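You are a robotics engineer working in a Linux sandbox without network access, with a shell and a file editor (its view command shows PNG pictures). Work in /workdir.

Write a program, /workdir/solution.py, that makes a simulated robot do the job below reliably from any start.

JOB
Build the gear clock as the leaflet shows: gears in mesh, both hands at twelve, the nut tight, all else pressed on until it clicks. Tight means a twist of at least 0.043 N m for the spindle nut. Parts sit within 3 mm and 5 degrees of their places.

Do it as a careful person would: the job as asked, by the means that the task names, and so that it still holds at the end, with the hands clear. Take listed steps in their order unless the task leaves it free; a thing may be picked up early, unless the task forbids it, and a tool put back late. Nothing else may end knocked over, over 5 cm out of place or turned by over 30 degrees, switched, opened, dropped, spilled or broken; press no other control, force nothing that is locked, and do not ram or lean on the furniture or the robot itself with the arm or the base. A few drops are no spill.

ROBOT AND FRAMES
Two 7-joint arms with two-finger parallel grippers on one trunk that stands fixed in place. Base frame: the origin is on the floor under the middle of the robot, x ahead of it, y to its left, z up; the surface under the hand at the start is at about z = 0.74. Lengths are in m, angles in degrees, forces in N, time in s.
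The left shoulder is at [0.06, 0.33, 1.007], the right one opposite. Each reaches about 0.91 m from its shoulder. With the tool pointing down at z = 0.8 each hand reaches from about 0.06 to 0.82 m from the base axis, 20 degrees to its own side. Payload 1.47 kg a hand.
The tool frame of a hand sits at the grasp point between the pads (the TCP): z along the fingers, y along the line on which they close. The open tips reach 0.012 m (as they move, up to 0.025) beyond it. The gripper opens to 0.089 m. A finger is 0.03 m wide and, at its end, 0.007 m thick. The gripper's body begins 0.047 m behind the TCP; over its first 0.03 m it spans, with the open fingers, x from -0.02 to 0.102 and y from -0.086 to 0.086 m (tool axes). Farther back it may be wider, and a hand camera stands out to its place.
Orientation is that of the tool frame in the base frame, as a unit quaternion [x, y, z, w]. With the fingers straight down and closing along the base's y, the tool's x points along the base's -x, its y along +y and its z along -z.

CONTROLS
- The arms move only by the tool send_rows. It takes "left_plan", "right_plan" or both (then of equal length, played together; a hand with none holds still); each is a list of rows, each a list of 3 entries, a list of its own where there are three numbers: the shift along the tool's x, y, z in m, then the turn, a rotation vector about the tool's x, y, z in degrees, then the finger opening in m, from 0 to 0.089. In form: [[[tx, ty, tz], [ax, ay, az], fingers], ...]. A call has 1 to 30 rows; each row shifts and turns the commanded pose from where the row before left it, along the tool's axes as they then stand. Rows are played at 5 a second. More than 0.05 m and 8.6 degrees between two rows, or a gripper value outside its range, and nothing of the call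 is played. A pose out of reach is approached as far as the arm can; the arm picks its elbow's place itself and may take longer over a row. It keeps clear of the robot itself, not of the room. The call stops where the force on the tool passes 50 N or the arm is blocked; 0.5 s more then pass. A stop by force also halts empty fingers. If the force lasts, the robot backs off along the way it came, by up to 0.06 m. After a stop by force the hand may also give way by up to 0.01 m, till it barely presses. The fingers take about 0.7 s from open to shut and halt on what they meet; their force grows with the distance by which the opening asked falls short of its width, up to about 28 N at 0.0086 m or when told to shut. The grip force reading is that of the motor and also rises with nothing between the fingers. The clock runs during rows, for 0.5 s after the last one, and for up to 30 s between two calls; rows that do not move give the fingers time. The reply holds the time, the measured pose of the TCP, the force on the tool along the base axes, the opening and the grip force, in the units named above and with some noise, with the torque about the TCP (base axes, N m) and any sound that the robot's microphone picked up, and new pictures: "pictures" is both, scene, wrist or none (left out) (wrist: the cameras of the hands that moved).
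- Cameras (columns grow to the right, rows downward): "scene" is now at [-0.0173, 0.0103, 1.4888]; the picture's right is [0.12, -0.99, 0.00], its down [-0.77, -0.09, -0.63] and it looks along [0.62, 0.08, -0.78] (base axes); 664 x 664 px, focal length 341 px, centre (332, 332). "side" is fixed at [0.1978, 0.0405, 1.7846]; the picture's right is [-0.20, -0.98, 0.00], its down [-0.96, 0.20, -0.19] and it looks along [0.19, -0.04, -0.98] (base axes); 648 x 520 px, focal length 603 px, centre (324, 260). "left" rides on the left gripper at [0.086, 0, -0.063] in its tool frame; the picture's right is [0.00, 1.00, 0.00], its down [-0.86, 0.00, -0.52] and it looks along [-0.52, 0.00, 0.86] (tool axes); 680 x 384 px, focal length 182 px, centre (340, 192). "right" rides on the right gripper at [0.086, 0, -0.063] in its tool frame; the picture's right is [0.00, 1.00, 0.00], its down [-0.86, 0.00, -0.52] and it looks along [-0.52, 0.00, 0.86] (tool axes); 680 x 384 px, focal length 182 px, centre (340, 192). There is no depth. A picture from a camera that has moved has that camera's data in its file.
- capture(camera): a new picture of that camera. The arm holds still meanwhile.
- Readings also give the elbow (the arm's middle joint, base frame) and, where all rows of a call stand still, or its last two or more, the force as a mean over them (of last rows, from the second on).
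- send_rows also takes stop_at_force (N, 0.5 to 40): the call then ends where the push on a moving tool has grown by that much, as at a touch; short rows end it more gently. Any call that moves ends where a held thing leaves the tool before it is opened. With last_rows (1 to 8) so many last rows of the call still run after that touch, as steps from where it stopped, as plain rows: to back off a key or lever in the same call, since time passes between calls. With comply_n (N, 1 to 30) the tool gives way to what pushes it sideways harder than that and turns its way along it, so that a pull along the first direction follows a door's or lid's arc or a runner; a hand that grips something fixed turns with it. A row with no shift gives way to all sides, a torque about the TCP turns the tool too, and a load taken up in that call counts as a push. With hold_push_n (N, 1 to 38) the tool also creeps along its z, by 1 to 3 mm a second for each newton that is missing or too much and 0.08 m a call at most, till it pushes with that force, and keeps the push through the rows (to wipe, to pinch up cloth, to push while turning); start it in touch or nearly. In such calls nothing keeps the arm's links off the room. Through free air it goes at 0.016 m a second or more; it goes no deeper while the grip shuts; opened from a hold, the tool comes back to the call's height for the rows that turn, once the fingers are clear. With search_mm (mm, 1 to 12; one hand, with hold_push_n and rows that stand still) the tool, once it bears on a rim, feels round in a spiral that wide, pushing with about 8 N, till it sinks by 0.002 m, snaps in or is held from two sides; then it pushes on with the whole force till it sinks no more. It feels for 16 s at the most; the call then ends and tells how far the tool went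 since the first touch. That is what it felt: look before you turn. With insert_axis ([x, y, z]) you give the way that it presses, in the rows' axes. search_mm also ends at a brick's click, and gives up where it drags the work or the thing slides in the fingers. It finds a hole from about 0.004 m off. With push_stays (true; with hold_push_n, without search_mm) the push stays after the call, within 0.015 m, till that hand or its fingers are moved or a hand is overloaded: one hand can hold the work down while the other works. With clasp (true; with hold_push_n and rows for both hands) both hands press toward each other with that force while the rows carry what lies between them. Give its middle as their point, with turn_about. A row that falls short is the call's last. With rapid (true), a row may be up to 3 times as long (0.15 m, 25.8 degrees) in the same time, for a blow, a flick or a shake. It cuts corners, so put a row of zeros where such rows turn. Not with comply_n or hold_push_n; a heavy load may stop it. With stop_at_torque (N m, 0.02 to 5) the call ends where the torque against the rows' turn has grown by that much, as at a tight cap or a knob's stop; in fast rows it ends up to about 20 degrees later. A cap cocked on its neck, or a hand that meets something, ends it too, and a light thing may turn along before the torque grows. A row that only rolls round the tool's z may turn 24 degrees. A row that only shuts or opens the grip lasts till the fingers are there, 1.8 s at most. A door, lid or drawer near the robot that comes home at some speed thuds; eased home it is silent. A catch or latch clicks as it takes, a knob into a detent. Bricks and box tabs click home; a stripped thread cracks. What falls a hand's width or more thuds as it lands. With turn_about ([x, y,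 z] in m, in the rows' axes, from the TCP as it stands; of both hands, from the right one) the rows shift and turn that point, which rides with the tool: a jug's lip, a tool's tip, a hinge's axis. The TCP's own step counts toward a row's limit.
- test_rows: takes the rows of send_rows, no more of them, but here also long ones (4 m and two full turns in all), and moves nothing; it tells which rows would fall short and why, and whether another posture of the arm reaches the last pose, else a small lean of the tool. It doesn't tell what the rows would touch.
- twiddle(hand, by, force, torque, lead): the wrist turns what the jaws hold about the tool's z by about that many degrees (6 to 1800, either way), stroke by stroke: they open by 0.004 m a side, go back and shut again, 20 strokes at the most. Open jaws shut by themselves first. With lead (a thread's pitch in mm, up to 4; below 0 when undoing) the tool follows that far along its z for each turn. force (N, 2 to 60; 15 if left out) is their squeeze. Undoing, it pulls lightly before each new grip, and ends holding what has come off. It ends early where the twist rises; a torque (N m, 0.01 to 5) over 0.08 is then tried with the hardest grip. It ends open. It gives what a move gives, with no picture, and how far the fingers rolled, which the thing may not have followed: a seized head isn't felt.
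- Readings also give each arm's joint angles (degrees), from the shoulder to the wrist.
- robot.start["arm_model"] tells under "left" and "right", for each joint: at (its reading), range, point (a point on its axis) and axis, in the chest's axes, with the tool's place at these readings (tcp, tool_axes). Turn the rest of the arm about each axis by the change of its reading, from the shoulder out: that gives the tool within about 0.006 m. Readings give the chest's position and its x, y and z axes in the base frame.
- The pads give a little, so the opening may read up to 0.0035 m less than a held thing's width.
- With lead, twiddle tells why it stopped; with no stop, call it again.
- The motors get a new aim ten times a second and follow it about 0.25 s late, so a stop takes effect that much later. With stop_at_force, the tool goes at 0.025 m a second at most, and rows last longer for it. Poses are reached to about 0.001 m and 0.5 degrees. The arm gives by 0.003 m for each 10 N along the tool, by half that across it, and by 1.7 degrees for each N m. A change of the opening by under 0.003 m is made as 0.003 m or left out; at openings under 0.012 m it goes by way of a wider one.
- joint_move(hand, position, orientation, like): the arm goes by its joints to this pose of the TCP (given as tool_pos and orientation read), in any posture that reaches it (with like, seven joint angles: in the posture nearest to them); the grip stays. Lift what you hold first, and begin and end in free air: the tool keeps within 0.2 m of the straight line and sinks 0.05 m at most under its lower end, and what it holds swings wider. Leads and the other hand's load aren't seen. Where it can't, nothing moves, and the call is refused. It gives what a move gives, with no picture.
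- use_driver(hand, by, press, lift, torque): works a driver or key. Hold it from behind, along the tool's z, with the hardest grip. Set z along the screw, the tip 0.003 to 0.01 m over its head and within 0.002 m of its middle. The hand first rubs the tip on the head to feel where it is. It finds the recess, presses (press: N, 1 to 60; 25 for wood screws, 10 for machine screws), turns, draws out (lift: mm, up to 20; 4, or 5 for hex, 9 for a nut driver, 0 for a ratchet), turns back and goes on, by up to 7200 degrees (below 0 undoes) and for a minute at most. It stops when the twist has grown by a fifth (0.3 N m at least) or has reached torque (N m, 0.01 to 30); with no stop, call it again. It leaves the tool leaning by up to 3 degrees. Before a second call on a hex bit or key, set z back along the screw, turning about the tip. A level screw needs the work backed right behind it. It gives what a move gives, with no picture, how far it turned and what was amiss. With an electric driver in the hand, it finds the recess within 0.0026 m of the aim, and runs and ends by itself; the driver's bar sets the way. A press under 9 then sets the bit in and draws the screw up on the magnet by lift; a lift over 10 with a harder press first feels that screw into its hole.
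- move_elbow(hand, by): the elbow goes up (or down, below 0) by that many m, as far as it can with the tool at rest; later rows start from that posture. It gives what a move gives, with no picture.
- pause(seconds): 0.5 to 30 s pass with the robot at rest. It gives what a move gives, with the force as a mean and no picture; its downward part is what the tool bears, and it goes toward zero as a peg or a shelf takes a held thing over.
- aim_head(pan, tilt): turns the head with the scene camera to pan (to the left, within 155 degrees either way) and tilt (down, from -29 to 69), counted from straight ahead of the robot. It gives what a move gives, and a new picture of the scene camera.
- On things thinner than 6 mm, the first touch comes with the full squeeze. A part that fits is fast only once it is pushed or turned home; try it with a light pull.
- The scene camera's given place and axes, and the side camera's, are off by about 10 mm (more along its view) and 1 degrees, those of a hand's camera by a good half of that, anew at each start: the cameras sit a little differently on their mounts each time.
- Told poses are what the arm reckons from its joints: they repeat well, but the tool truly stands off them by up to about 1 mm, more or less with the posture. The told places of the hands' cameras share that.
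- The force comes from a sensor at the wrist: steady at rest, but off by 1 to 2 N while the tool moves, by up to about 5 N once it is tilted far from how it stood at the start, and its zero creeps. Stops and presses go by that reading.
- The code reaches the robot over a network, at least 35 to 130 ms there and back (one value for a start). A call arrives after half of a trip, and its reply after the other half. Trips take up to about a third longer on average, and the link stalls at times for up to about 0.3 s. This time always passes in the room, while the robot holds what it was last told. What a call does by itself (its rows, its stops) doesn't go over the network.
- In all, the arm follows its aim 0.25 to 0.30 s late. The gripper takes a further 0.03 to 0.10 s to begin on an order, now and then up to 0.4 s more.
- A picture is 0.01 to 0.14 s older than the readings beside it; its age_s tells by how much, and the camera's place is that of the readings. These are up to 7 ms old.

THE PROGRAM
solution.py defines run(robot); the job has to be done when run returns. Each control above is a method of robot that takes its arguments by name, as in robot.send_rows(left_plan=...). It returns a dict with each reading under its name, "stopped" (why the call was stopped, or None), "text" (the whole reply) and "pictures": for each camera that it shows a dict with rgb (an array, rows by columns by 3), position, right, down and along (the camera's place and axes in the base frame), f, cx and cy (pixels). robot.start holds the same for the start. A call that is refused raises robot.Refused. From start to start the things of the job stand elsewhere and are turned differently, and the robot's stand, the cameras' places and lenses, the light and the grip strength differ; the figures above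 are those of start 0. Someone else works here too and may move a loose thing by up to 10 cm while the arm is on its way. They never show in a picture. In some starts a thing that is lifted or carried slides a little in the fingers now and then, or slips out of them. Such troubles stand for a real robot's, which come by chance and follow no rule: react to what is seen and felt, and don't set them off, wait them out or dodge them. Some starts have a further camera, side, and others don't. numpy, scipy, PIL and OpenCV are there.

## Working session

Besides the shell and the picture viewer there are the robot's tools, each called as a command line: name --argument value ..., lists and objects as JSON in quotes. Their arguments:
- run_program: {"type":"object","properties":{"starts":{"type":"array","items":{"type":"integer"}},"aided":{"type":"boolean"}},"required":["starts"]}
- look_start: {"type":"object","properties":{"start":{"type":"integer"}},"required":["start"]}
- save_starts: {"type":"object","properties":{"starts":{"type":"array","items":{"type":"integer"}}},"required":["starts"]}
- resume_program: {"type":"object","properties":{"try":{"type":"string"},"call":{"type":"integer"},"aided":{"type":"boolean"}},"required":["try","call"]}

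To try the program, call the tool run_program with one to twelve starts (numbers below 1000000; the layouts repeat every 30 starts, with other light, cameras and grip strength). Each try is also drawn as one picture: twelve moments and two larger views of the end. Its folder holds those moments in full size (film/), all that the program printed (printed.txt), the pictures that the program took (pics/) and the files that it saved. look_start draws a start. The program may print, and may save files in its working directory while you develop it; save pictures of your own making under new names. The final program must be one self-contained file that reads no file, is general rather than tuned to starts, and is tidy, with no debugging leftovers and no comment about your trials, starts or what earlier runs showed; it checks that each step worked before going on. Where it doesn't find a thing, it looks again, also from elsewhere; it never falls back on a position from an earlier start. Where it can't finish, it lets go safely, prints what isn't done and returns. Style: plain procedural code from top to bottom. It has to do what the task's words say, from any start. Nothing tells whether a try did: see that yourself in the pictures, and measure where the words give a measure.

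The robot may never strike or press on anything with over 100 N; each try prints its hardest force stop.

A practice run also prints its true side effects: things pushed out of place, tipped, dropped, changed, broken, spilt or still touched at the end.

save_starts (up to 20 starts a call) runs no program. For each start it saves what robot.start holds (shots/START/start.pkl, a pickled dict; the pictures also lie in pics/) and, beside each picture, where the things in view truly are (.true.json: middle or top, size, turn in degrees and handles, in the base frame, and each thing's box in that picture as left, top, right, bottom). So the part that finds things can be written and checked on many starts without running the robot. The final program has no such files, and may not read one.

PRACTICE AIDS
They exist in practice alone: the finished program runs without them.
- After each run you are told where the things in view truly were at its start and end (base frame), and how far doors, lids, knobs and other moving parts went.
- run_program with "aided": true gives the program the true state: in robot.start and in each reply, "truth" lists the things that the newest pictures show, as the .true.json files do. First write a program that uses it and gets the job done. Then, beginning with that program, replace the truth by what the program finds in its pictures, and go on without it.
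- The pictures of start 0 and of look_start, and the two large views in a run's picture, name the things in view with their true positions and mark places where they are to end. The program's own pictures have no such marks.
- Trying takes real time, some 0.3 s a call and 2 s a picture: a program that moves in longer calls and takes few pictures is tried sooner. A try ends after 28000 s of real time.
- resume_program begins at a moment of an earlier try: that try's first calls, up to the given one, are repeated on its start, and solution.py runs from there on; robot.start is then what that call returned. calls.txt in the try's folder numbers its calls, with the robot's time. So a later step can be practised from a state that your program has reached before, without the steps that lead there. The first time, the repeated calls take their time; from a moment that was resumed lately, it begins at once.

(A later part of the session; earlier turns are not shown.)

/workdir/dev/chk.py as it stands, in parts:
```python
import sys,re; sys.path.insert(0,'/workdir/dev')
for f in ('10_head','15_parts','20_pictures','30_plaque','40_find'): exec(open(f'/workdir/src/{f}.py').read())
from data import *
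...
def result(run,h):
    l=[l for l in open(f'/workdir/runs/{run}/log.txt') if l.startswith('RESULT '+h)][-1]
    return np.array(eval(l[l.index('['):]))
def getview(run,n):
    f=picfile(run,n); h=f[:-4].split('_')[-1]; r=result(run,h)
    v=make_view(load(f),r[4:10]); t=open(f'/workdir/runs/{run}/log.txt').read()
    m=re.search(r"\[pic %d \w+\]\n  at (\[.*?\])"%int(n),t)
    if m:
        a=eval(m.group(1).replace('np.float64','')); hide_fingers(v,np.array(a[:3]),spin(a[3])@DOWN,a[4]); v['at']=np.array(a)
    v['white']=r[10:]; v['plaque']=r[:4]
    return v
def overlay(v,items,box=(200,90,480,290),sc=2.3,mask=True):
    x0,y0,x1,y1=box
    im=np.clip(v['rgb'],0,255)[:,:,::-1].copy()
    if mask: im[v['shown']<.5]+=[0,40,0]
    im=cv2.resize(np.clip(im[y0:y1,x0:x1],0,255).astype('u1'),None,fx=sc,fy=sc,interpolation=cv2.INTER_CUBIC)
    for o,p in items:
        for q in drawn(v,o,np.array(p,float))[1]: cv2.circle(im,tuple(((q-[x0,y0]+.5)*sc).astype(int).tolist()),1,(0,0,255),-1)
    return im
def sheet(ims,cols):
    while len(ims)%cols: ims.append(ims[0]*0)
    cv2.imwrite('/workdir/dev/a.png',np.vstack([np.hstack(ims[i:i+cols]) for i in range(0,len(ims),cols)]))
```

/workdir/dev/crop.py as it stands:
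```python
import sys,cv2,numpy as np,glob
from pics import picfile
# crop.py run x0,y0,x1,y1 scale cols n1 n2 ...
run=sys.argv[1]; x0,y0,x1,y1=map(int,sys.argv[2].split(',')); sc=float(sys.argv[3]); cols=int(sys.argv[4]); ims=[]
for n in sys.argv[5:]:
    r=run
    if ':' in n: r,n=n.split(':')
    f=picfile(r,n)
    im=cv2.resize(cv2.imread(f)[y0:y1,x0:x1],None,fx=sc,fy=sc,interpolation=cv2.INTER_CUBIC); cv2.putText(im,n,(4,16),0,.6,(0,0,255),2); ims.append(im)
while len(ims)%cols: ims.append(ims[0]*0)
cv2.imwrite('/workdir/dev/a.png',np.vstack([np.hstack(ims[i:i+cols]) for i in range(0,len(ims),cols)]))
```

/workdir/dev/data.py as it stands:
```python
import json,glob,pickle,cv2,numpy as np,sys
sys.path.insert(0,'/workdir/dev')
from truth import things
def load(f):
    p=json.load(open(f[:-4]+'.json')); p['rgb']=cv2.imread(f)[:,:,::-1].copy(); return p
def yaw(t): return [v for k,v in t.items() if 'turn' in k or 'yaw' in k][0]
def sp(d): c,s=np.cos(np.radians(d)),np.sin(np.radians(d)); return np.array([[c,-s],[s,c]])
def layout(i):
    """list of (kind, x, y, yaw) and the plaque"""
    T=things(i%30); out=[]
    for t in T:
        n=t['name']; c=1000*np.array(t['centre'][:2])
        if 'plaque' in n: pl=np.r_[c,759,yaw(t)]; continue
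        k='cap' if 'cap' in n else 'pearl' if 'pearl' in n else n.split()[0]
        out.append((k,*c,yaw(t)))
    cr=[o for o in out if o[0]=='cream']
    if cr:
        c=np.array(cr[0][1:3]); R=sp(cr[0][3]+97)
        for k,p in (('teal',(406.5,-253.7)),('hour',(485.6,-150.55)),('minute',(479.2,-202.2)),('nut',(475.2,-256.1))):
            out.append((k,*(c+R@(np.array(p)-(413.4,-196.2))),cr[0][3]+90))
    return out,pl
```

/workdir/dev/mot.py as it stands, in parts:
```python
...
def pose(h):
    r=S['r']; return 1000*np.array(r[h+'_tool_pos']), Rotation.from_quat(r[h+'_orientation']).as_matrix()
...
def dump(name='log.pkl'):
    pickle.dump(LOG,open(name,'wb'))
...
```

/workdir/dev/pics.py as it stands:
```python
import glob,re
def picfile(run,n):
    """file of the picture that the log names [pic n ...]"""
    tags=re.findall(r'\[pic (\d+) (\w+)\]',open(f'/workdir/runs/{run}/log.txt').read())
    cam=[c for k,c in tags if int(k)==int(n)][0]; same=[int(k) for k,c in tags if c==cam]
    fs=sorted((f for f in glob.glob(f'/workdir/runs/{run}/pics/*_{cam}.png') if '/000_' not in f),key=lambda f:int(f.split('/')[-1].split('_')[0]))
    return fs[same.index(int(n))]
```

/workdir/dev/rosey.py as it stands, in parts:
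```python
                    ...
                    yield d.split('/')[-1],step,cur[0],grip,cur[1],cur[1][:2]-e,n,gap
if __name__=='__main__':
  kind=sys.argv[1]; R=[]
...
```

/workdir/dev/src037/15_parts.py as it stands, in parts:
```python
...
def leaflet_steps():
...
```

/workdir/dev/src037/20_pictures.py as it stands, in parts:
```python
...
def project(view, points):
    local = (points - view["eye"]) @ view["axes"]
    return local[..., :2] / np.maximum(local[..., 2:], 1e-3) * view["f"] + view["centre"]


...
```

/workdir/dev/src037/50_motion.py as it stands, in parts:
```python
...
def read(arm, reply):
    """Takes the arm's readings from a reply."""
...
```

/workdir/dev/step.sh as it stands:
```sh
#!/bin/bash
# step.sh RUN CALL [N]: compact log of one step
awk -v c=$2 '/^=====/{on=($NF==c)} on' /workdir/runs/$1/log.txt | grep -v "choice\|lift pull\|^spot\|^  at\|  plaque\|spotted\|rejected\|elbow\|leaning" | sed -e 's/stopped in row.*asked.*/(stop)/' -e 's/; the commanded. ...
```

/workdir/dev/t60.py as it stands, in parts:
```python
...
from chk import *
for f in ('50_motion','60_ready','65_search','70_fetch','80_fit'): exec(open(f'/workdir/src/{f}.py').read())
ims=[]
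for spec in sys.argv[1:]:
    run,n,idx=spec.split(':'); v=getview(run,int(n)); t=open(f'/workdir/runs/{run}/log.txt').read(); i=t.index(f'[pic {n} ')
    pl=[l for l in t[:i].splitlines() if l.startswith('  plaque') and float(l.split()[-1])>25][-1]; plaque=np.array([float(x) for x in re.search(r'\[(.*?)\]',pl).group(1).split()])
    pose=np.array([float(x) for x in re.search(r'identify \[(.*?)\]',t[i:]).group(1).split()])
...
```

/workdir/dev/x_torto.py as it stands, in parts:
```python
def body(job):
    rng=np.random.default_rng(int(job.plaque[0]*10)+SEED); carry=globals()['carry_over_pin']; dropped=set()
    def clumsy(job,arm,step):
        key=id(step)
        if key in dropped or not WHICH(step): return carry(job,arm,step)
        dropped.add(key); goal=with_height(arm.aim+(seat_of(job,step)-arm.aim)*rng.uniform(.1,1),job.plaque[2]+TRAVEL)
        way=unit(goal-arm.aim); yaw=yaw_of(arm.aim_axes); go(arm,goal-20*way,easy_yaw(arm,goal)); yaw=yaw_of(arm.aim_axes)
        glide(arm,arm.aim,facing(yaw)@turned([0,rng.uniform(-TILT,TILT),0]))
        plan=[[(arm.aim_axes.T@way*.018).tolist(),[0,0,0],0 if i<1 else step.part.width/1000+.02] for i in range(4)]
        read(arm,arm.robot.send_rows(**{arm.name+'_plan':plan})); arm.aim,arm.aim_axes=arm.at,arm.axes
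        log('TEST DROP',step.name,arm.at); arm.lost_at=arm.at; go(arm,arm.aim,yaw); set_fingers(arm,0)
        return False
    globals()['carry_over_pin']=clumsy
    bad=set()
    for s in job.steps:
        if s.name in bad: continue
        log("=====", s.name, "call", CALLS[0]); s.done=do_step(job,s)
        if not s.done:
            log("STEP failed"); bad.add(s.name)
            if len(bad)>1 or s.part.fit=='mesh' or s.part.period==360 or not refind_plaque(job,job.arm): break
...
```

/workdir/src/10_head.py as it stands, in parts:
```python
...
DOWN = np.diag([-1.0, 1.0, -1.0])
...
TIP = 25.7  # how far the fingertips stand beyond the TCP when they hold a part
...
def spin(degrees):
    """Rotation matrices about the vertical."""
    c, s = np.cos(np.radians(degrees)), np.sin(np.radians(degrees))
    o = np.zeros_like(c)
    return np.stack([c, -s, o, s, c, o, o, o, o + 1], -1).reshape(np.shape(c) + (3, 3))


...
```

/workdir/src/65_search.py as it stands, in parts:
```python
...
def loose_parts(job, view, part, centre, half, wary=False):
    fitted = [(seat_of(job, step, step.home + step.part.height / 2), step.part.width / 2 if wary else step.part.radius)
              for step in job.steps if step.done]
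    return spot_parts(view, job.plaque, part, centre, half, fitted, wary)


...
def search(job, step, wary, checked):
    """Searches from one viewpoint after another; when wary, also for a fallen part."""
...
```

View /workdir/dev/a.png

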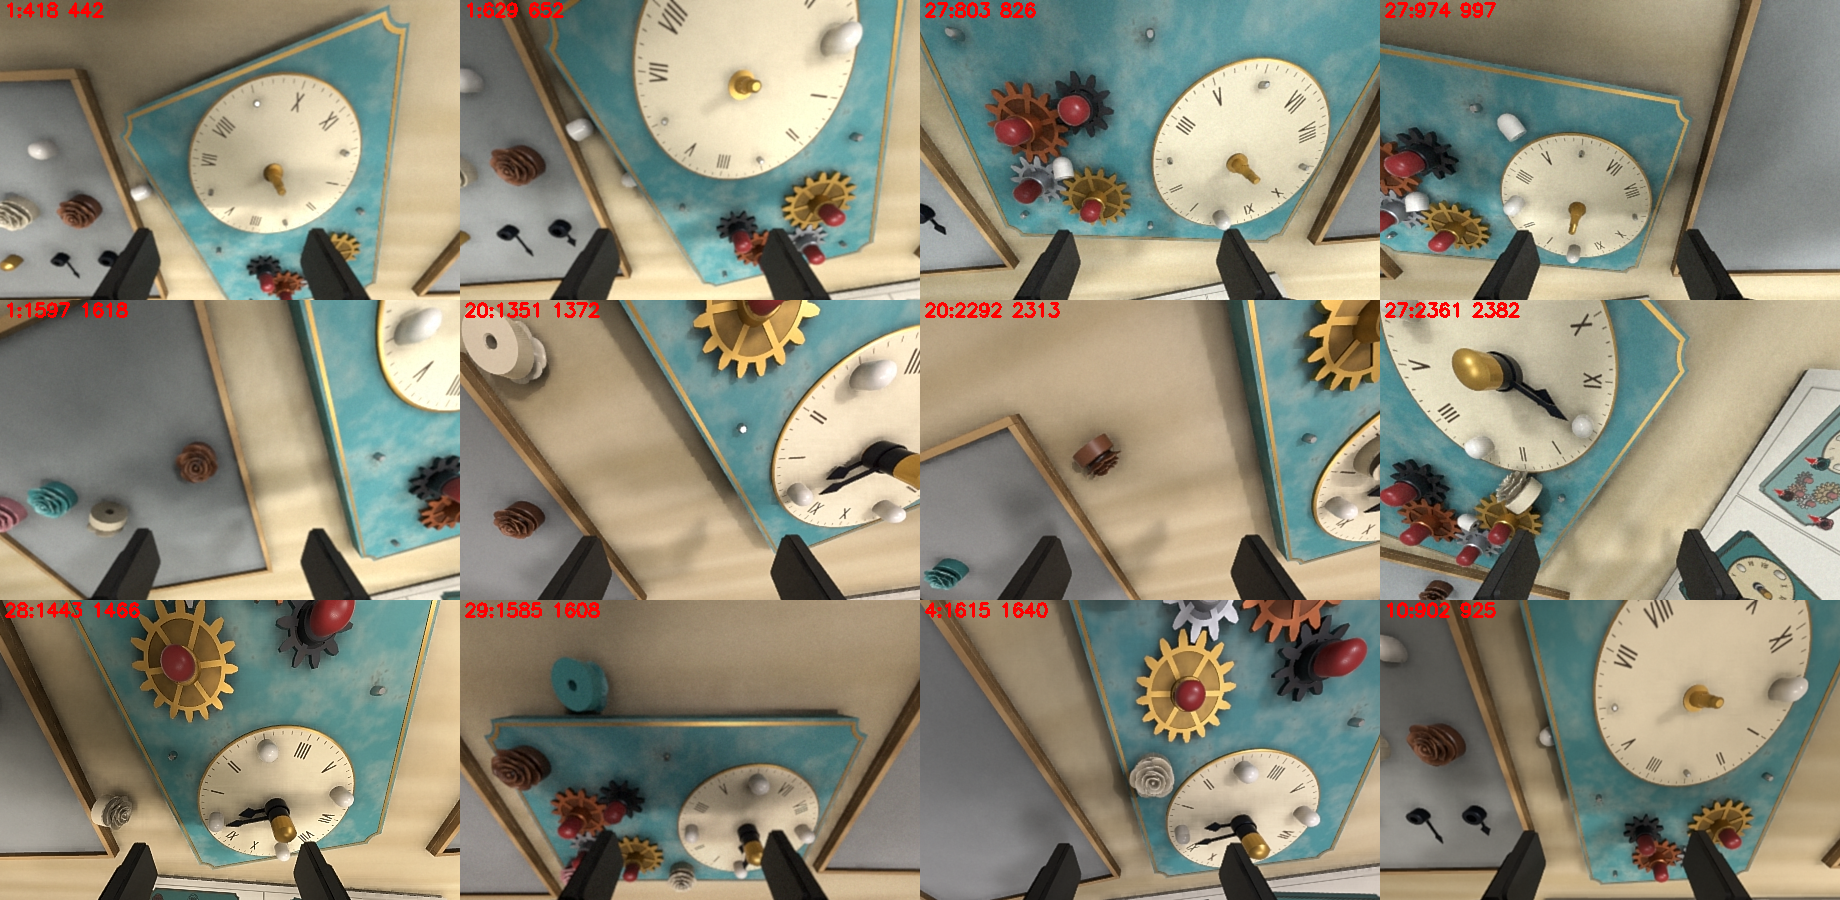

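```bash
cd /workdir/dev; cat > lab.py <<'E'
"""Collects identify pictures with the outcome of the grasp that followed."""
import re,glob,pickle,numpy as np
out=[]
for d in sorted(glob.glob('/workdir/runs/03[89]_*')+glob.glob('/workdir/runs/04*')):
    run=d.split('/')[-1]; t=open(d+'/log.txt').read(); plaque=None; idx=-1; done=[]; name=None; pic=None; cur=None
    for l in t.splitlines():
        if l.startswith('  plaque') and float(l.split()[-1])>25: plaque=[float(x) for x in re.search(r'\[(.*?)\]',l).group(1).split()]
        if l.startswith('====='): name=l[6:l.index(' call')]; call=int(l.split()[-1])
        m=re.match(r'  \[pic (\d+)',l)
        if m: pic=int(m.group(1)); cur=None
        m=re.match(r'   identify (none )?\[(.*?)\] (\S+) ?(\d*)',l)
        if m:
            cur=dict(run=run,pic=pic,name=name,call=call,plaque=plaque,pose=np.array([float(x) for x in m.group(2).split()]),score=float(m.group(3)),lean=int(m.group(4) or -1),none=bool(m.group(1)),felt=None,gap=None); out.append(cur)
        if cur is not None:
            m=re.match(r'  felt (\S+)',l)
            if m: cur['felt']=float(m.group(1))
            m=re.match(r'  grip (\S+)',l)
            if m: cur['gap']=float(m.group(1))
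pickle.dump(out,open('lab.pkl','wb'))
for nm in sorted({o['name'] for o in out}):
    T=[o['score'] for o in out if o['name']==nm and o['gap'] and o['gap']>8]; F=[o['score'] for o in out if o['name']==nm and o['gap'] is not None and o['gap']<3 and o['felt']<6]
    q=lambda x: np.round(np.percentile(x,[0,5,25,50,75,95,100]),2) if x else None
    print(nm,'true',len(T),q(T),'empty',len(F),q(F))
E
python3 lab.py; cat > t61.py <<'E'
from chk import *
for f in ('50_motion','60_ready','65_search','70_fetch','80_fit'): exec(open(f'/workdir/src/{f}.py').read())
def log(*a): pass
def setup(run,n):
    v=getview(run,int(n)); t=open(f'/workdir/runs/{run}/log.txt').read(); i=t.index(f'[pic {n} ')
    pl=[l for l in t[:i].splitlines() if l.startswith('  plaque') and float(l.split()[-1])>25][-1]; plaque=np.array([float(x) for x in re.search(r'\[(.*?)\]',pl).group(1).split()])
    job=SimpleNamespace(plaque=plaque,steps=leaflet_steps()); k=0
    for s in t[:i].split('===== ')[1:]:
        nm=s[:s.index(' call')]
        while job.steps[k].name!=nm: k+=1
        step=job.steps[k]; step.done='STEP failed' not in s; k+=1
    step.done=False
    return v,job,step
if __name__=='__main__':
  ims=[]
  for spec in sys.argv[1:]:
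    run,n=spec.split(':'); v,job,step=setup(run,n); centre=v['at'][:3]-spin(v['at'][3])[:,0]*45
    ss=loose_parts(job,v,step.part,centre,110,True)[:6]; box=(110,0,570,300)
    im=overlay(v,[(s.part.outline,s.pose) for s in ss],box,1,False)
    for s in ss: cv2.putText(im,'%.2f'%s.score,tuple((project(v,s.pose[:3])-box[:2]+[10,0]).astype(int).tolist()),0,.45,(255,0,0),1)
    ims.append(im)
  sheet(ims,4)
E
python3 t61.py 038_start1:442 038_start1:652 038_start27:826 038_start27:997 038_start1:1618 038_start20:1372 038_start20:2313 038_start27:2382 038_start28:1466 038_start29:1608 038_start4:1640 038_start10:925
```

```text
brown rose true 21 [0.32 0.33 0.38 0.41 0.46 0.63 0.68] empty 1 [0.3 0.3 0.3 0.3 0.3 0.3 0.3]
cap true 118 [0.33 0.44 0.53 0.59 0.63 0.67 0.74] empty 0 None
cream rose true 18 [0.19 0.34 0.4  0.46 0.53 0.69 0.8 ] empty 54 [0.15 0.2  0.25 0.28 0.3  0.32 0.33]
nut true 18 [0.52 0.54 0.56 0.6  0.61 0.65 0.72] empty 0 None
pearl true 106 [0.27 0.34 0.43 0.59 0.78 0.82 0.83] empty 68 [0.13 0.22 0.25 0.27 0.29 0.39 0.79]
pink rose true 43 [0.3  0.35 0.4  0.45 0.52 0.68 0.78] empty 0 None
teal rose true 24 [0.33 0.44 0.49 0.53 0.62 0.68 0.71] empty 52 [0.15 0.17 0.2  0.23 0.27 0.32 0.35]
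   spotted [449.71 -67.53 760.12 215.37] 0.27868065794960406 62
   spotted [337.49   1.45 757.82 269.22] 0.19259358743586114 62
   spotted [392.93 -75.63 760.12 144.8 ] 0.08231558644441783 62
   spotted [392.88 -75.7  760.12 143.53] 0.10903442442785394 62
   spotted [403.74 -79.11 760.12  93.23] 0.18056277874648033 62
   spotted [458.52 -55.34 760.12 235.39] 0.1643681519193113 62
   spotted [442.41   8.06 760.12 -51.52] 0.29166925316600567 62
   spotted [374.18 -57.6  760.12 -52.  ] 0.24187899664650858 62
   spotted [ 438.28 -135.59  745.12  116.23] 0.363233930680114 62
   spotted [410.68  15.81 760.12 189.96] 0.22839461618951853 62
   spotted [459.8  -13.33 760.12 141.91] 0.2537802787362944 62
   spotted [463.3  -38.22 760.12 254.62] 0.24815687671115313 62
   spotted [454.89 -58.48 760.12  -0.  ] 0.21543311261916523 0
   spotted [ 460.26 -133.63  745.12   -0.  ] 0.11103178065148422 0
   spotted [384.3  -61.42 759.91 147.91] 0.19861393675416805 62
   spotted [446.05 -75.09 759.91 203.77] 0.2552052329535092 62
   spotted [425.62 -82.81 759.91  25.97] 0.2895730029346995 62
   spotted [458.93 -63.18 759.91 221.55] 0.26248829061453405 62
   spotted [532.62  15.42 757.61   0.  ] 0.21504390752358793 72
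   spotted [413.95 -80.19 759.91 263.09] 0.23143241878513454 62
   spotted [ 434.7  -136.84  744.91   -0.  ] 0.47878027702019854 0
   spotted [432.24 -81.22 759.91 189.92] 0.2661820323382601 62
   spotted [466.85 -22.3  759.91 273.66] 0.3064172455193217 62
   spotted [ 434.7  -136.84  744.91   -0.  ] 0.47878027702019854 0
   spotted [ 450.21 -134.11  744.91   64.08] 0.19557760990485462 62
   spotted [466.72 -22.55 759.91 -82.75] 0.3057344954833915 62
   spotted [436.05 -80.42 759.91 187.39] 0.2911835873678549 62
   spotted [ 474.46 -113.75  744.91   -0.  ] 0.2478557145914862 72
   spotted [488.22 -97.8  757.88  -9.54] 0.5130840696720927 62
   spotted [ 553.4  -140.02  757.88  266.44] 0.272645274036928 62
   spotted [577.04  11.66 757.88 -70.33] 0.2059386638456704 62
   spotted [522.15 -23.23 760.18 206.84] 0.21948893204069275 62
   spotted [452.6   -5.15 760.18 110.96] 0.23240719431051005 62
   spotted [538.12  42.17 760.18 145.25] 0.3063213735523349 62
   spotted [452.65  -7.35 760.18 102.6 ] 0.2778298599630711 62
   spotted [454.71  43.62 760.18 -53.08] 0.21800921497407685 62
   spotted [475.28 -26.06 760.18 150.3 ] 0.062192698601163277 62
   spotted [488.19 -97.8  757.88  -9.27] 0.5151659961885022 62
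   spotted [470.16  57.99 760.18  -0.  ] 0.18697712416240198 0
   spotted [540.15  -0.86 760.18 240.85] 0.2287880572206712 62
   spotted [537.73  42.27 760.18 134.56] 0.3273444465614991 62
   spotted [445.65  19.21 760.18 -80.53] 0.24517595651187962 62
   spotted [434.29 -12.13 758.09  28.68] 0.759888351263994 62
   spotted [526.54  -9.76 760.39 142.42] 0.22917446162733546 62
   spotted [543.13  15.26 760.39 -16.51] 0.4168069059083068 62
   spotted [497.39 -26.45 760.39  36.84] 0.3441965829563304 62
   spotted [453.11  -3.99 760.39 115.01] 0.12227630192384811 62
   spotted [470.84 -19.29 760.39  24.34] 0.13823562346504362 62
   spotted [448.24  43.95 760.39  61.5 ] 0.28358494660334765 62
   spotted [450.8   48.64 760.39 259.71] 0.1584668452060624 62
   spotted [451.02   1.62 760.39   8.94] 0.21450214314751506 62
   spotted [434.28 -12.12 758.09  28.06] 0.7617829834629073 62
   spotted [543.13  15.26 760.39 -16.51] 0.4168069059083068 62
   spotted [471.37 -19.55 760.39  21.95] 0.21220926402260062 62
   spotted [540.57  32.77 760.39 114.05] 0.3444570195933796 62
   spotted [ 478.74 -269.17  745.18    0.  ] 0.279094864922063 0
   spotted [550.75 -78.59 745.18 -80.19] 0.1462229647911794 62
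   spotted [ 395.75 -141.    745.18   -0.  ] 0.06776518575951755 72
   spotted [489.22 -92.25 745.18 -78.11] 0.2819750916507519 62
   spotted [ 410.12 -148.06  745.18   88.42] 0.06513965624933099 62
   spotted [ 483.76 -154.76  745.18   90.28] 0.11847461391406772 62
   spotted [436.24 -60.13 760.18   0.  ] 0.11993414881689607 72
   spotted [ 441.61 -102.91  745.18  -77.57] 0.33436459322703993 62
   rejected [ 456.37 -182.9   745.18    0.  ] 0.2792052533007351
   spotted [ 478.68 -269.12  745.18    0.  ] 0.2792021375403395 0
   spotted [ 387.97 -145.79  745.18   80.74] 0.266175669048362 62
   spotted [ 565.57 -171.6   745.18  178.4 ] 0.19324512011768447 62
   spotted [417.83 -63.76 760.18  -0.  ] 0.22748475537833532 72
   spotted [ 415.1  -216.65  745.48    0.  ] 0.3566971265037921 0
   spotted [499.23 -85.59 760.48  -0.  ] 0.14600886350580722 72
   spotted [503.21 -87.46 760.48  -0.  ] 0.08417840676520622 72
   spotted [ 416.2  -211.11  745.48    0.  ] 0.41527758874805887 72
   spotted [ 427.22 -149.97  745.48  -73.53] 0.40929040947050144 62
   spotted [552.3  -67.94 760.48 174.05] 0.18182379672569965 62
   spotted [ 573.88 -105.97  745.48  105.01] 0.1410994873417014 62
   spotted [ 530.1  -133.09  745.48  105.11] 0.1550840313711167 62
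   spotted [ 498.49 -141.16  745.48  -72.53] 0.19029691318907815 62
   spotted [ 415.64 -211.04  745.48    0.  ] 0.5073483960090446 72
   spotted [552.73 -64.81 760.48 181.12] 0.2659311579468797 62
   spotted [524.52 -86.93 760.48   0.  ] 0.0874549079525671 0
   spotted [475.44 -66.14 760.48  60.99] 0.2200413302526998 62
   spotted [502.76 -88.3  760.48   0.  ] 0.09090916439885355 72
   spotted [554.06 -44.29 760.48  16.67] 0.2781087157086307 62
   spotted [ 443.29 -208.99  745.04  199.61] 0.283961933888752 62
   spotted [ 443.43 -209.28  745.04  199.83] 0.22843995992448457 62
   spotted [519.35 -45.74 757.88 -20.65] 0.15729984099907363 62
   spotted [529.11  -5.7  760.18  -0.  ] 0.09840681281218004 0
   spotted [481.67  -6.42 760.18 112.05] 0.05117423943949963 62
   spotted [541.05  35.8  760.18   0.  ] 0.11897169335267865 72
   spotted [677.33 -17.36 745.18  14.14] 0.053277972972347376 62
   spotted [655.82  80.06 745.18   2.38] 0.15003617667964703 62
   spotted [581.7   -4.58 745.18 -11.1 ] 0.15483775141100642 62
   spotted [582.24  -0.17 745.18  -9.63] 0.17924570351671423 62
   spotted [668.67  78.28 745.18 189.73] 0.32457509890033087 62
   spotted [542.5   24.63 760.18  -0.  ] 0.16767118461426395 72
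   spotted [670.76  66.97 745.18  16.83] 0.14991310429296395 62
   spotted [528.73  -6.68 760.18   0.  ] 0.08755582568896059 0
   spotted [519.69 -43.18 757.88 -14.3 ] 0.23286485117902078 62
   spotted [539.92  36.01 760.18 -73.56] 0.1620792567589479 62
   spotted [501.14  90.83 760.83 199.07] 0.22230849082031306 62
   spotted [378.02 -67.92 745.83  91.26] 0.1607017443800082 62
   spotted [456.62  14.26 760.83   0.  ] 0.20695087356835618 72
   spotted [506.55  26.12 760.83   0.  ] 0.09550466700474738 0
   spotted [531.69 114.9  758.53  -0.  ] 0.18579860083659788 72
   spotted [460.91  85.37 760.83   0.  ] 0.1885567206314495 0
   spotted [439.78  67.3  760.83   0.  ] 0.15449267921108156 0
   spotted [437.37  49.8  760.83   0.  ] 0.08866574779304759 0
   spotted [446.64  74.73 760.83  -0.  ] 0.14470631788531416 72
   spotted [514.46  41.14 760.83 184.51] 0.2617529171393912 62
   spotted [445.57  73.81 760.83   0.  ] 0.15148954649582314 72
   spotted [436.66  62.35 760.83  -0.  ] 0.15786921806931353 72
   spotted [461.61  85.53 760.83   0.  ] 0.17030103921549028 0
   spotted [555.25 -33.07 745.83 172.61] 0.09788646843150173 62
   spotted [441.27 -80.98 745.29   0.  ] 0.29410703141869127 72
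   spotted [482.3   -4.25 757.99   0.  ] 0.06945467070502255 0
   spotted [485.69  65.   757.99 -91.33] 0.19428642799710022 62
   spotted [505.59  64.57 757.99  86.83] 0.062235701630051224 62
   spotted [484.12  43.52 757.99  -0.  ] 0.13014592184329468 72
   spotted [496.13 -27.38 757.99  -0.  ] 0.05375668013917886 0
   spotted [ 467.05 -118.1   757.99    0.  ] 0.06516137242385209 0
   spotted [441.27 -80.98 745.29   0.  ] 0.29410703141869127 72
   spotted [482.66  -3.89 757.99  -0.  ] 0.09475154073472701 0
   spotted [484.08  64.79 757.99 271.37] 0.1604669770059678 62
   spotted [482.91  37.89 757.99   0.  ] 0.10936456715600418 0
   spotted [544.51 -47.56 757.99  82.85] 0.07256726372437952 62
   spotted [476.35 -26.94 757.99   0.  ] 0.09635605449884085 72
   spotted [ 615.81 -125.32  758.86  267.64] 0.08680932240422631 62
   spotted [ 677.51 -136.52  758.86    0.  ] 0.1088794325537073 0
   spotted [ 517.68 -116.23  758.86    0.  ] 0.10025239885693547 72
   spotted [572.35 -72.48 758.86   0.  ] 0.07350871974574094 72
   spotted [554.69 -58.3  758.86  -0.  ] 0.05297168182885359 0
   spotted [ 540.27 -118.09  758.86  -90.35] 0.13091153837340033 62
   spotted [ 677.47 -136.18  758.86    0.  ] 0.12353873094127626 0
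   spotted [572.17 -72.48 758.86   0.  ] 0.07540418658497011 72
   spotted [ 530.17 -117.15  758.86   -0.  ] 0.07257171868862289 0
   spotted [ 514.98 -128.4   758.86   82.1 ] 0.17258780028782772 62
   spotted [443.3   56.08 760.41 224.63] 0.2524913065216089 62
   spotted [475.27 122.43 760.41  -3.52] 0.3503202898559445 62
   spotted [448.74 114.17 760.41 271.5 ] 0.3063331811034963 62
   spotted [514.67  42.98 760.41 215.05] 0.27186499506464545 62
   spotted [494.88  31.21 760.41 193.44] 0.22885112419216908 62
   spotted [512.79 112.99 760.41 -54.12] 0.29664545892067257 62
   spotted [522.65  98.44 760.41 218.47] 0.3050481114468114 62
   spotted [479.62  27.87 760.41  20.62] 0.29059638531639387 62
   spotted [527.87  69.65 760.41 253.1 ] 0.2574756438660128 62
   spotted [522.17  60.39 760.41 -19.9 ] 0.27487562709424446 62
   spotted [501.98 -13.2  745.41  -0.  ] 0.37435090803025156 72
   spotted [462.08 122.78 760.41 208.81] 0.3167279886808477 62
   spotted [527.87  69.63 760.41 252.26] 0.22356075264386369 62
   spotted [528.14  84.74 760.41 268.04] 0.27251995661489004 62
   spotted [515.25 109.37 760.41 205.28] 0.3191184060975727 62
```

View /workdir/dev/a.png

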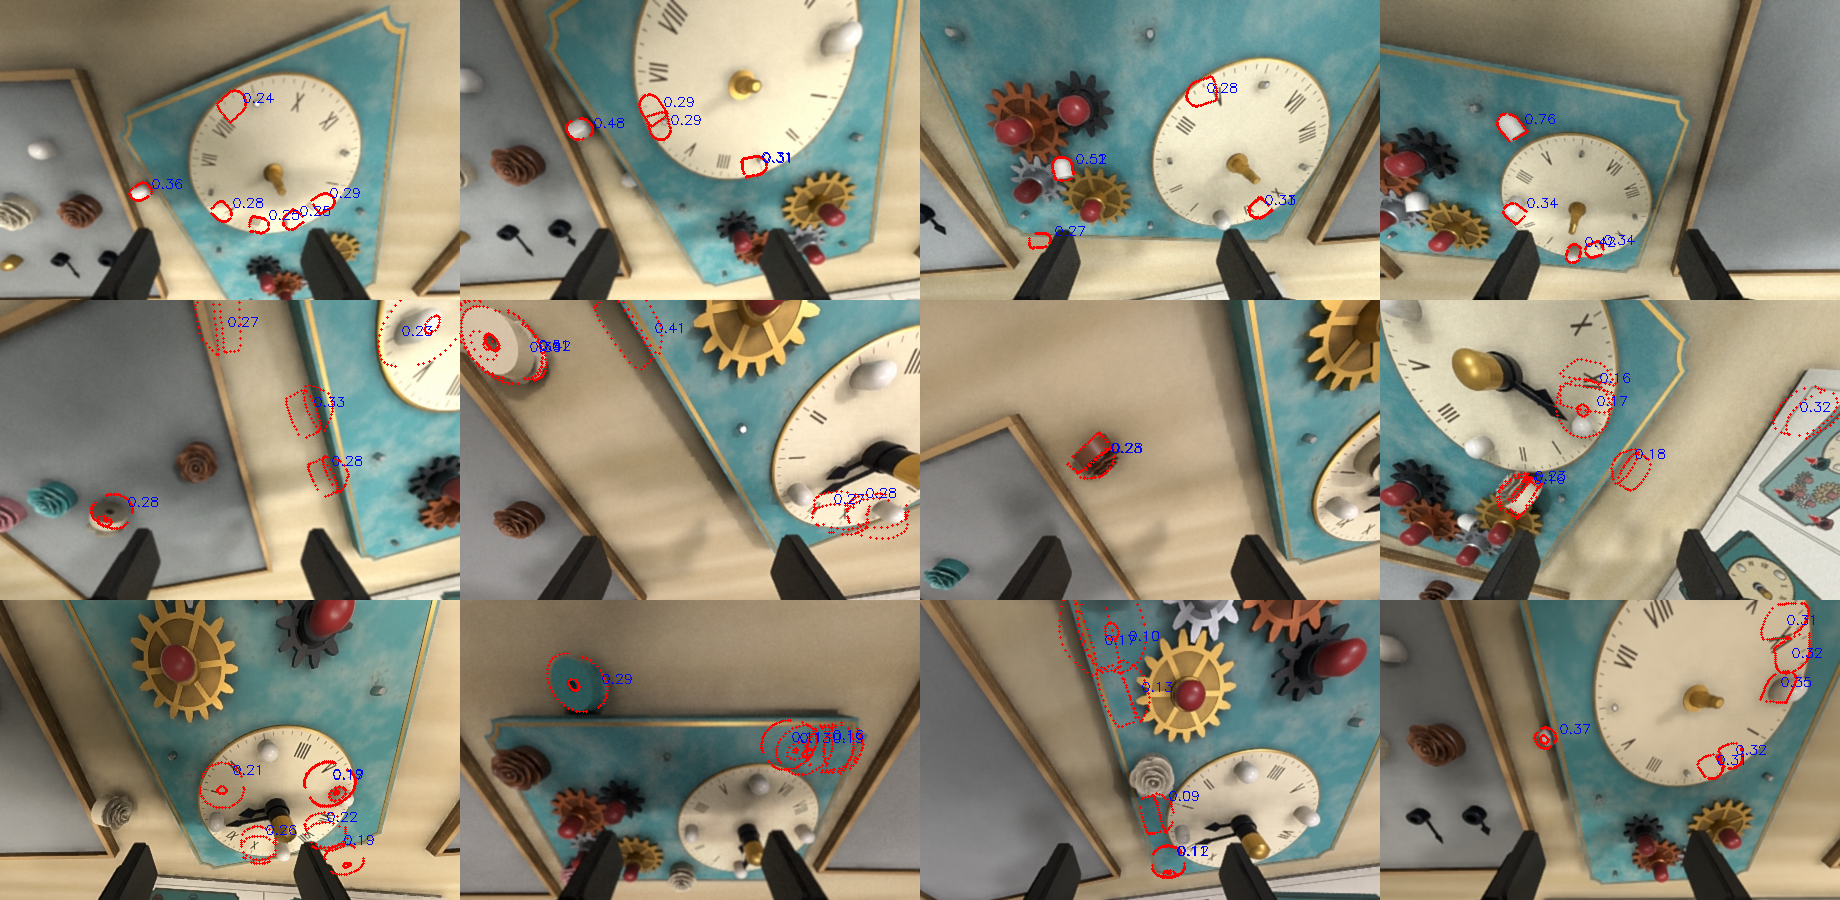

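```bash
cd /workdir; W=175 dev/step.sh 038_start27 803 11 | tail -n +3; awk '/^=====/{on=($NF==1543)} on' runs/038_start22/log.txt | grep "held\|sunk\|GAUGE\|PUT\|grip " | cut -c1-100 | sed -e 's/  */ /g' | awk '/sunk/{printf " s%s",$2; next} {printf "\n%s",$0}' | head -30;  awk '/^=====/{on=($NF==1543)} on' runs/038_start22/log.txt | grep -B3 "held" | grep pic | head -5
```

```text
830  identify [487.88 -97.63 762.88 7.81] 0.49 62| felt 15.22 yaw -69.49 shift 10.5 X
838  identify [487.98 -97.56 762.88 7.5 ] 0.42 62| felt 17.32 yaw -93.49 shift 10.5 X
846  identify [487.91 -97.53 762.88 8.73] 0.4 62| felt 17.92 yaw -43.49 shift 10.5 X
854  identify [487.98 -97.56 762.88 8.05] 0.38 62| felt 23.72 yaw 8.51 shift 10.5 X
862  identify [488.01 -97.59 762.88 7.98] 0.37 62| felt 12.42 yaw -67.5 shift 10.5| grip 0.0 [ 10.93 0.6 -40.22 75.39] [488.01 -97.59 757.88] X
873  identify [488.05 -97.56 762.88 8.75] 0.41 62| felt 17.42 yaw -93.5 shift 10.5 X
885  identify [453.27 -4.98 760.18 106.99] 0.27 62| felt 0.42 yaw 14.57 shift 10.5| grip 0.0 [ 10.52 0.6 -27.7 92.4 ] [453.24 -4.99 760.6 ] X
904  identify none [456.83 -11.42 765.18 111.17] 0.17
908  identify [523.68 -22.32 765.18 201.5 ] 0.25 62| felt 0.62 yaw 13.57 shift 10.5| grip 0.0 [ 10.15 0.6 -27.5 187.94] [523.63 -22.27 760.8 ] X

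 grip 28.8 [ 0.23 0.6 -32.42 13.89] [ 504.08 -140.85 745.68]
 grip 28.8 [ 0.07 0.6 -32.52 -6.65] [424.1 56.15 758.28]
 held [ 0.14 0.57 -32.52 -6.65] change [ 0.07 -0.03 -0. -0. ] score 0.17 s1.65 s1.85 s1.15 s1.75 s2.15 s1.25 s1.25
 held [ 2.62 -0.48 -32.52 -6.65] change [ 2.48 -1.04 0. -0. ] score 0.18
 GAUGE 1.3
 held [ 1.6 -2.18 -31.22 -6.65] change [ 0.28 -1.7 0. -0. ] score 0.22 s0.79 s0.59 s0.49 s0.49 s0.89 s0.19 s0.19
 held [ 1.03 -1.37 -31.22 -6.65] change [-0.57 0.8 -0. 0. ] score 0.27 s0.5 s1.1 s0.2 s0.7 s0.8 s0.2 s0.6
 held [ 0.57 -3.4 -31.22 -6.65] change [-0.47 -2.03 -0. -0. ] score 0.27 s-0.09 s1.01 s-0.59 s0.21 s0.71 s-0.09 s-0.09
PUT DOWN [424.1 56.15 758.28] 6.68
 grip 29.3 [ -0.01 0.6 -32.08 4.59] [421.41 62.26 757.92]
 held [ 2.42 -2.35 -32.08 4.59] change [ 2.43 -2.95 0. -0. ] score 0.18
 GAUGE 2.73
 held [ 0.08 -1.74 -29.35 4.59] change [ 0.39 0.62 0. -0. ] score 0.3 s-1.0 s-1.2 s-1.4 s-0.9 s-0.7 s-1.4 s-1.2
 held [ 0.27 -1.87 -29.35 4.59] change [ 0.19 -0.13 0. -0. ] score 0.21 s-1.25 s-0.95 s-1.65
 held [ 2.06 -1.23 -31.01 4.59] change [ 0.14 0.64 0. -0. ] score 0.16 s0.93 s1.63 s0.53 s0.93 s1.33 s0.83 s0.83
 held [ 2.56 -0.14 -31.01 4.59] change [0.49 1.09 0. 0. ] score 0.21 s1.49 s2.19 s0.79 s1.89 s1.69 s0.99 s0.69
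PUT DOWN [421.41 62.26 757.92] -4.66
 grip 29.3 [ -0.24 0.6 -32.22 7.45] [420.31 61.9 757.98]
 held [ 5.35 -0.26 -32.22 7.45] change [ 5.59 -0.86 -0. 0. ] score 0.3
 GAUGE 3.66
 held [ 1.99 -1.32 -28.55 7.45] change [ 0.29 -1.06 0. -0. ] score 0.31 s-0.97 s-0.77 s-1.17 s-0.57 s-0.87 s-0.67 s-0.97
 held [ -1.1 -1.54 -28.55 7.45] change [-3.09 -0.22 -0. -0. ] score 0.33
 GAUGE -1.34
 held [ -0.15 -1.44 -29.89 7.45] change [-0.38 0.1 0. -0. ] score 0.3 s-0.34 s0.16 s-0.84 s-0.44 s-0.14 s-0.44 s-0.74
 held [ -0.01 -0.99 -29.89 7.45] change [0.14 0.45 0. 0. ] score 0.35 s-0.36 s0.04 s-0.76 s-0.26 s-0.16 s-0.56 s-0.66
 held [ -0.01 -0.63 -29.89 7.45] change [ 0. 0.36 0. -0. ] score 0.35 s-0.68 s0.12 s-0.88 s-0.18 s-0.18 s-0.48 s-0.98
PUT DOWN [420.31 61.9 757.98] -7.59
 grip 28.8 [ 0.11 0.6 -32.02 -5.27] [421.79 61.98 758.08]
 held [ 1.94 0.63 -32.02 -5.27] change [ 1.83 0.03 0. -0. ] score 0.26
  [pic 1581 right]
  [pic 1616 right]
  [pic 1628 right]
  [pic 1665 right]
  [pic 1702 right]
```

```bash
cd /workdir/dev; python3 crop.py 038_start22 220,100,460,290 1.9 4 1581 1616 1665 1702 1752 1906 038_start27:830 038_start27:862; grep "lift pull" ../runs/038_start22/log.txt | sed -n '38,46p' | tr '\n' ' '
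```

```text
  lift pull 0.3   lift pull 0.2   lift pull -0.1   lift pull -0.1   lift pull 0.2   lift pull 0.1   lift pull -0.1   lift pull 0.2   lift pull 0.1 
```

View /workdir/dev/a.png

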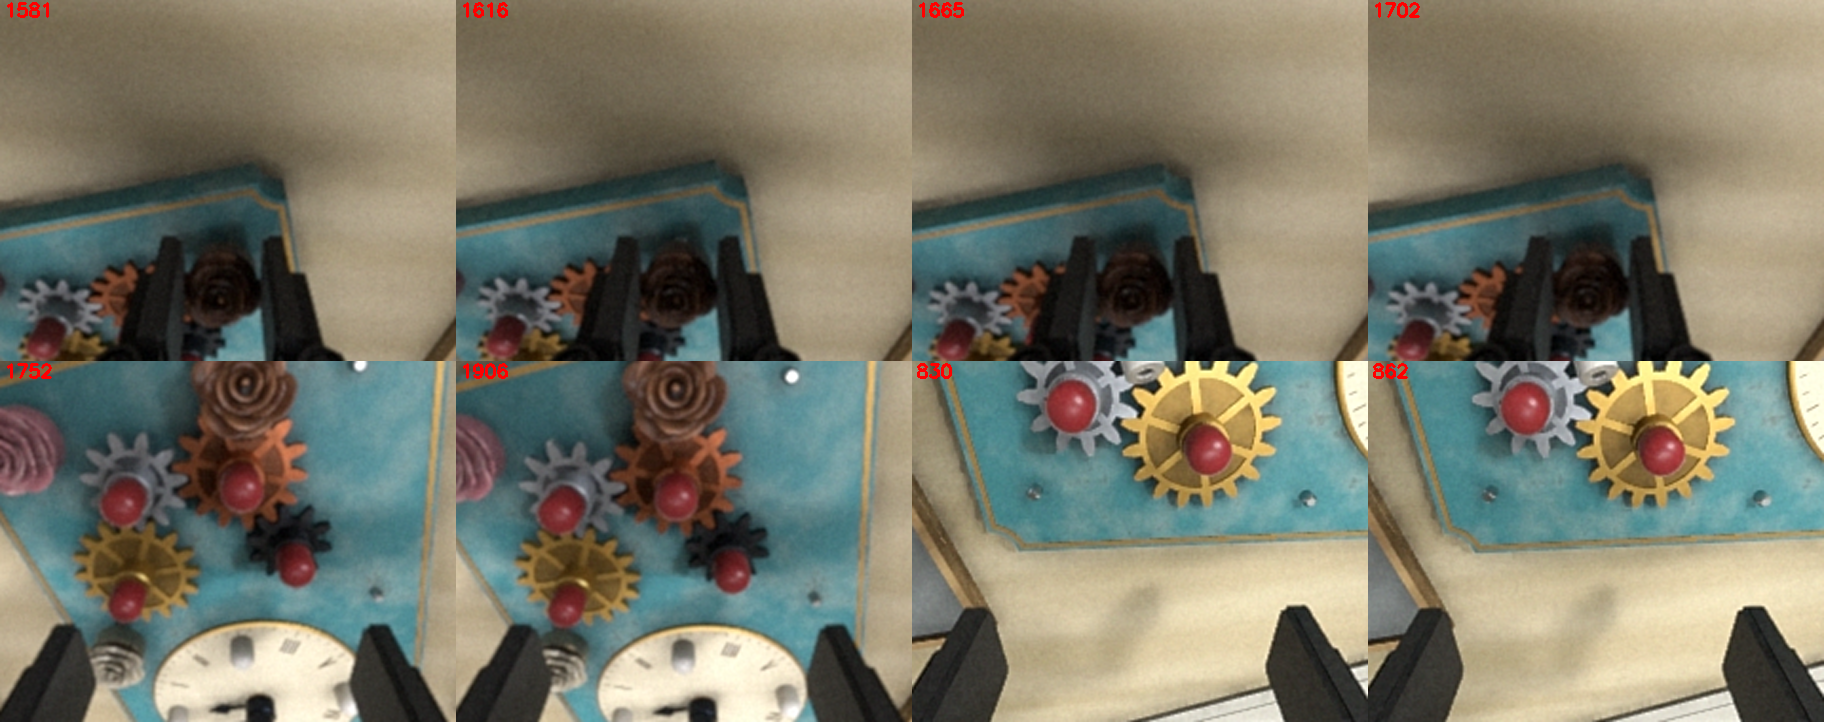

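```bash
cd /workdir/dev; grep -B1 "  at .*, 2[345]\.[0-9]*\] lean" ../runs/037_start51/log.txt | grep pic | head -4; cat > t62.py <<'E'
from chk import *
v=getview('037_start51',int(sys.argv[1])); a=v['at']; ax=spin(a[3])@DOWN; box=(340,170,460,384); sc=4.5
im=overlay(v,[],box,sc,False); px=lambda p:tuple(((project(v,a[:3]+ax@p)-box[:2]+.5)*sc).astype(int).tolist())
ims=[]
for x in (15,-15):
  m=im.copy()
  for y in range(0,26,5):
    for z in range(0,50,5): cv2.circle(m,px([x,a[4]/2+y,TIP-z]),2,(0,0,255) if z%10 or y%10 else (0,255,0),-1)
  ims.append(m)
sheet([np.clip(im*2.,0,255).astype('u1')]+[np.clip(i*2.,0,255).astype('u1') for i in ims],3)
E
python3 t62.py $(grep -B1 "  at .*, 2[345]\.[0-9]*\] lean" ../runs/037_start51/log.txt | grep pic | head -1 | awk '{print $2}')
```

```text
  [pic 159 left]
  [pic 193 left]
  [pic 231 left]
  [pic 259 left]
```

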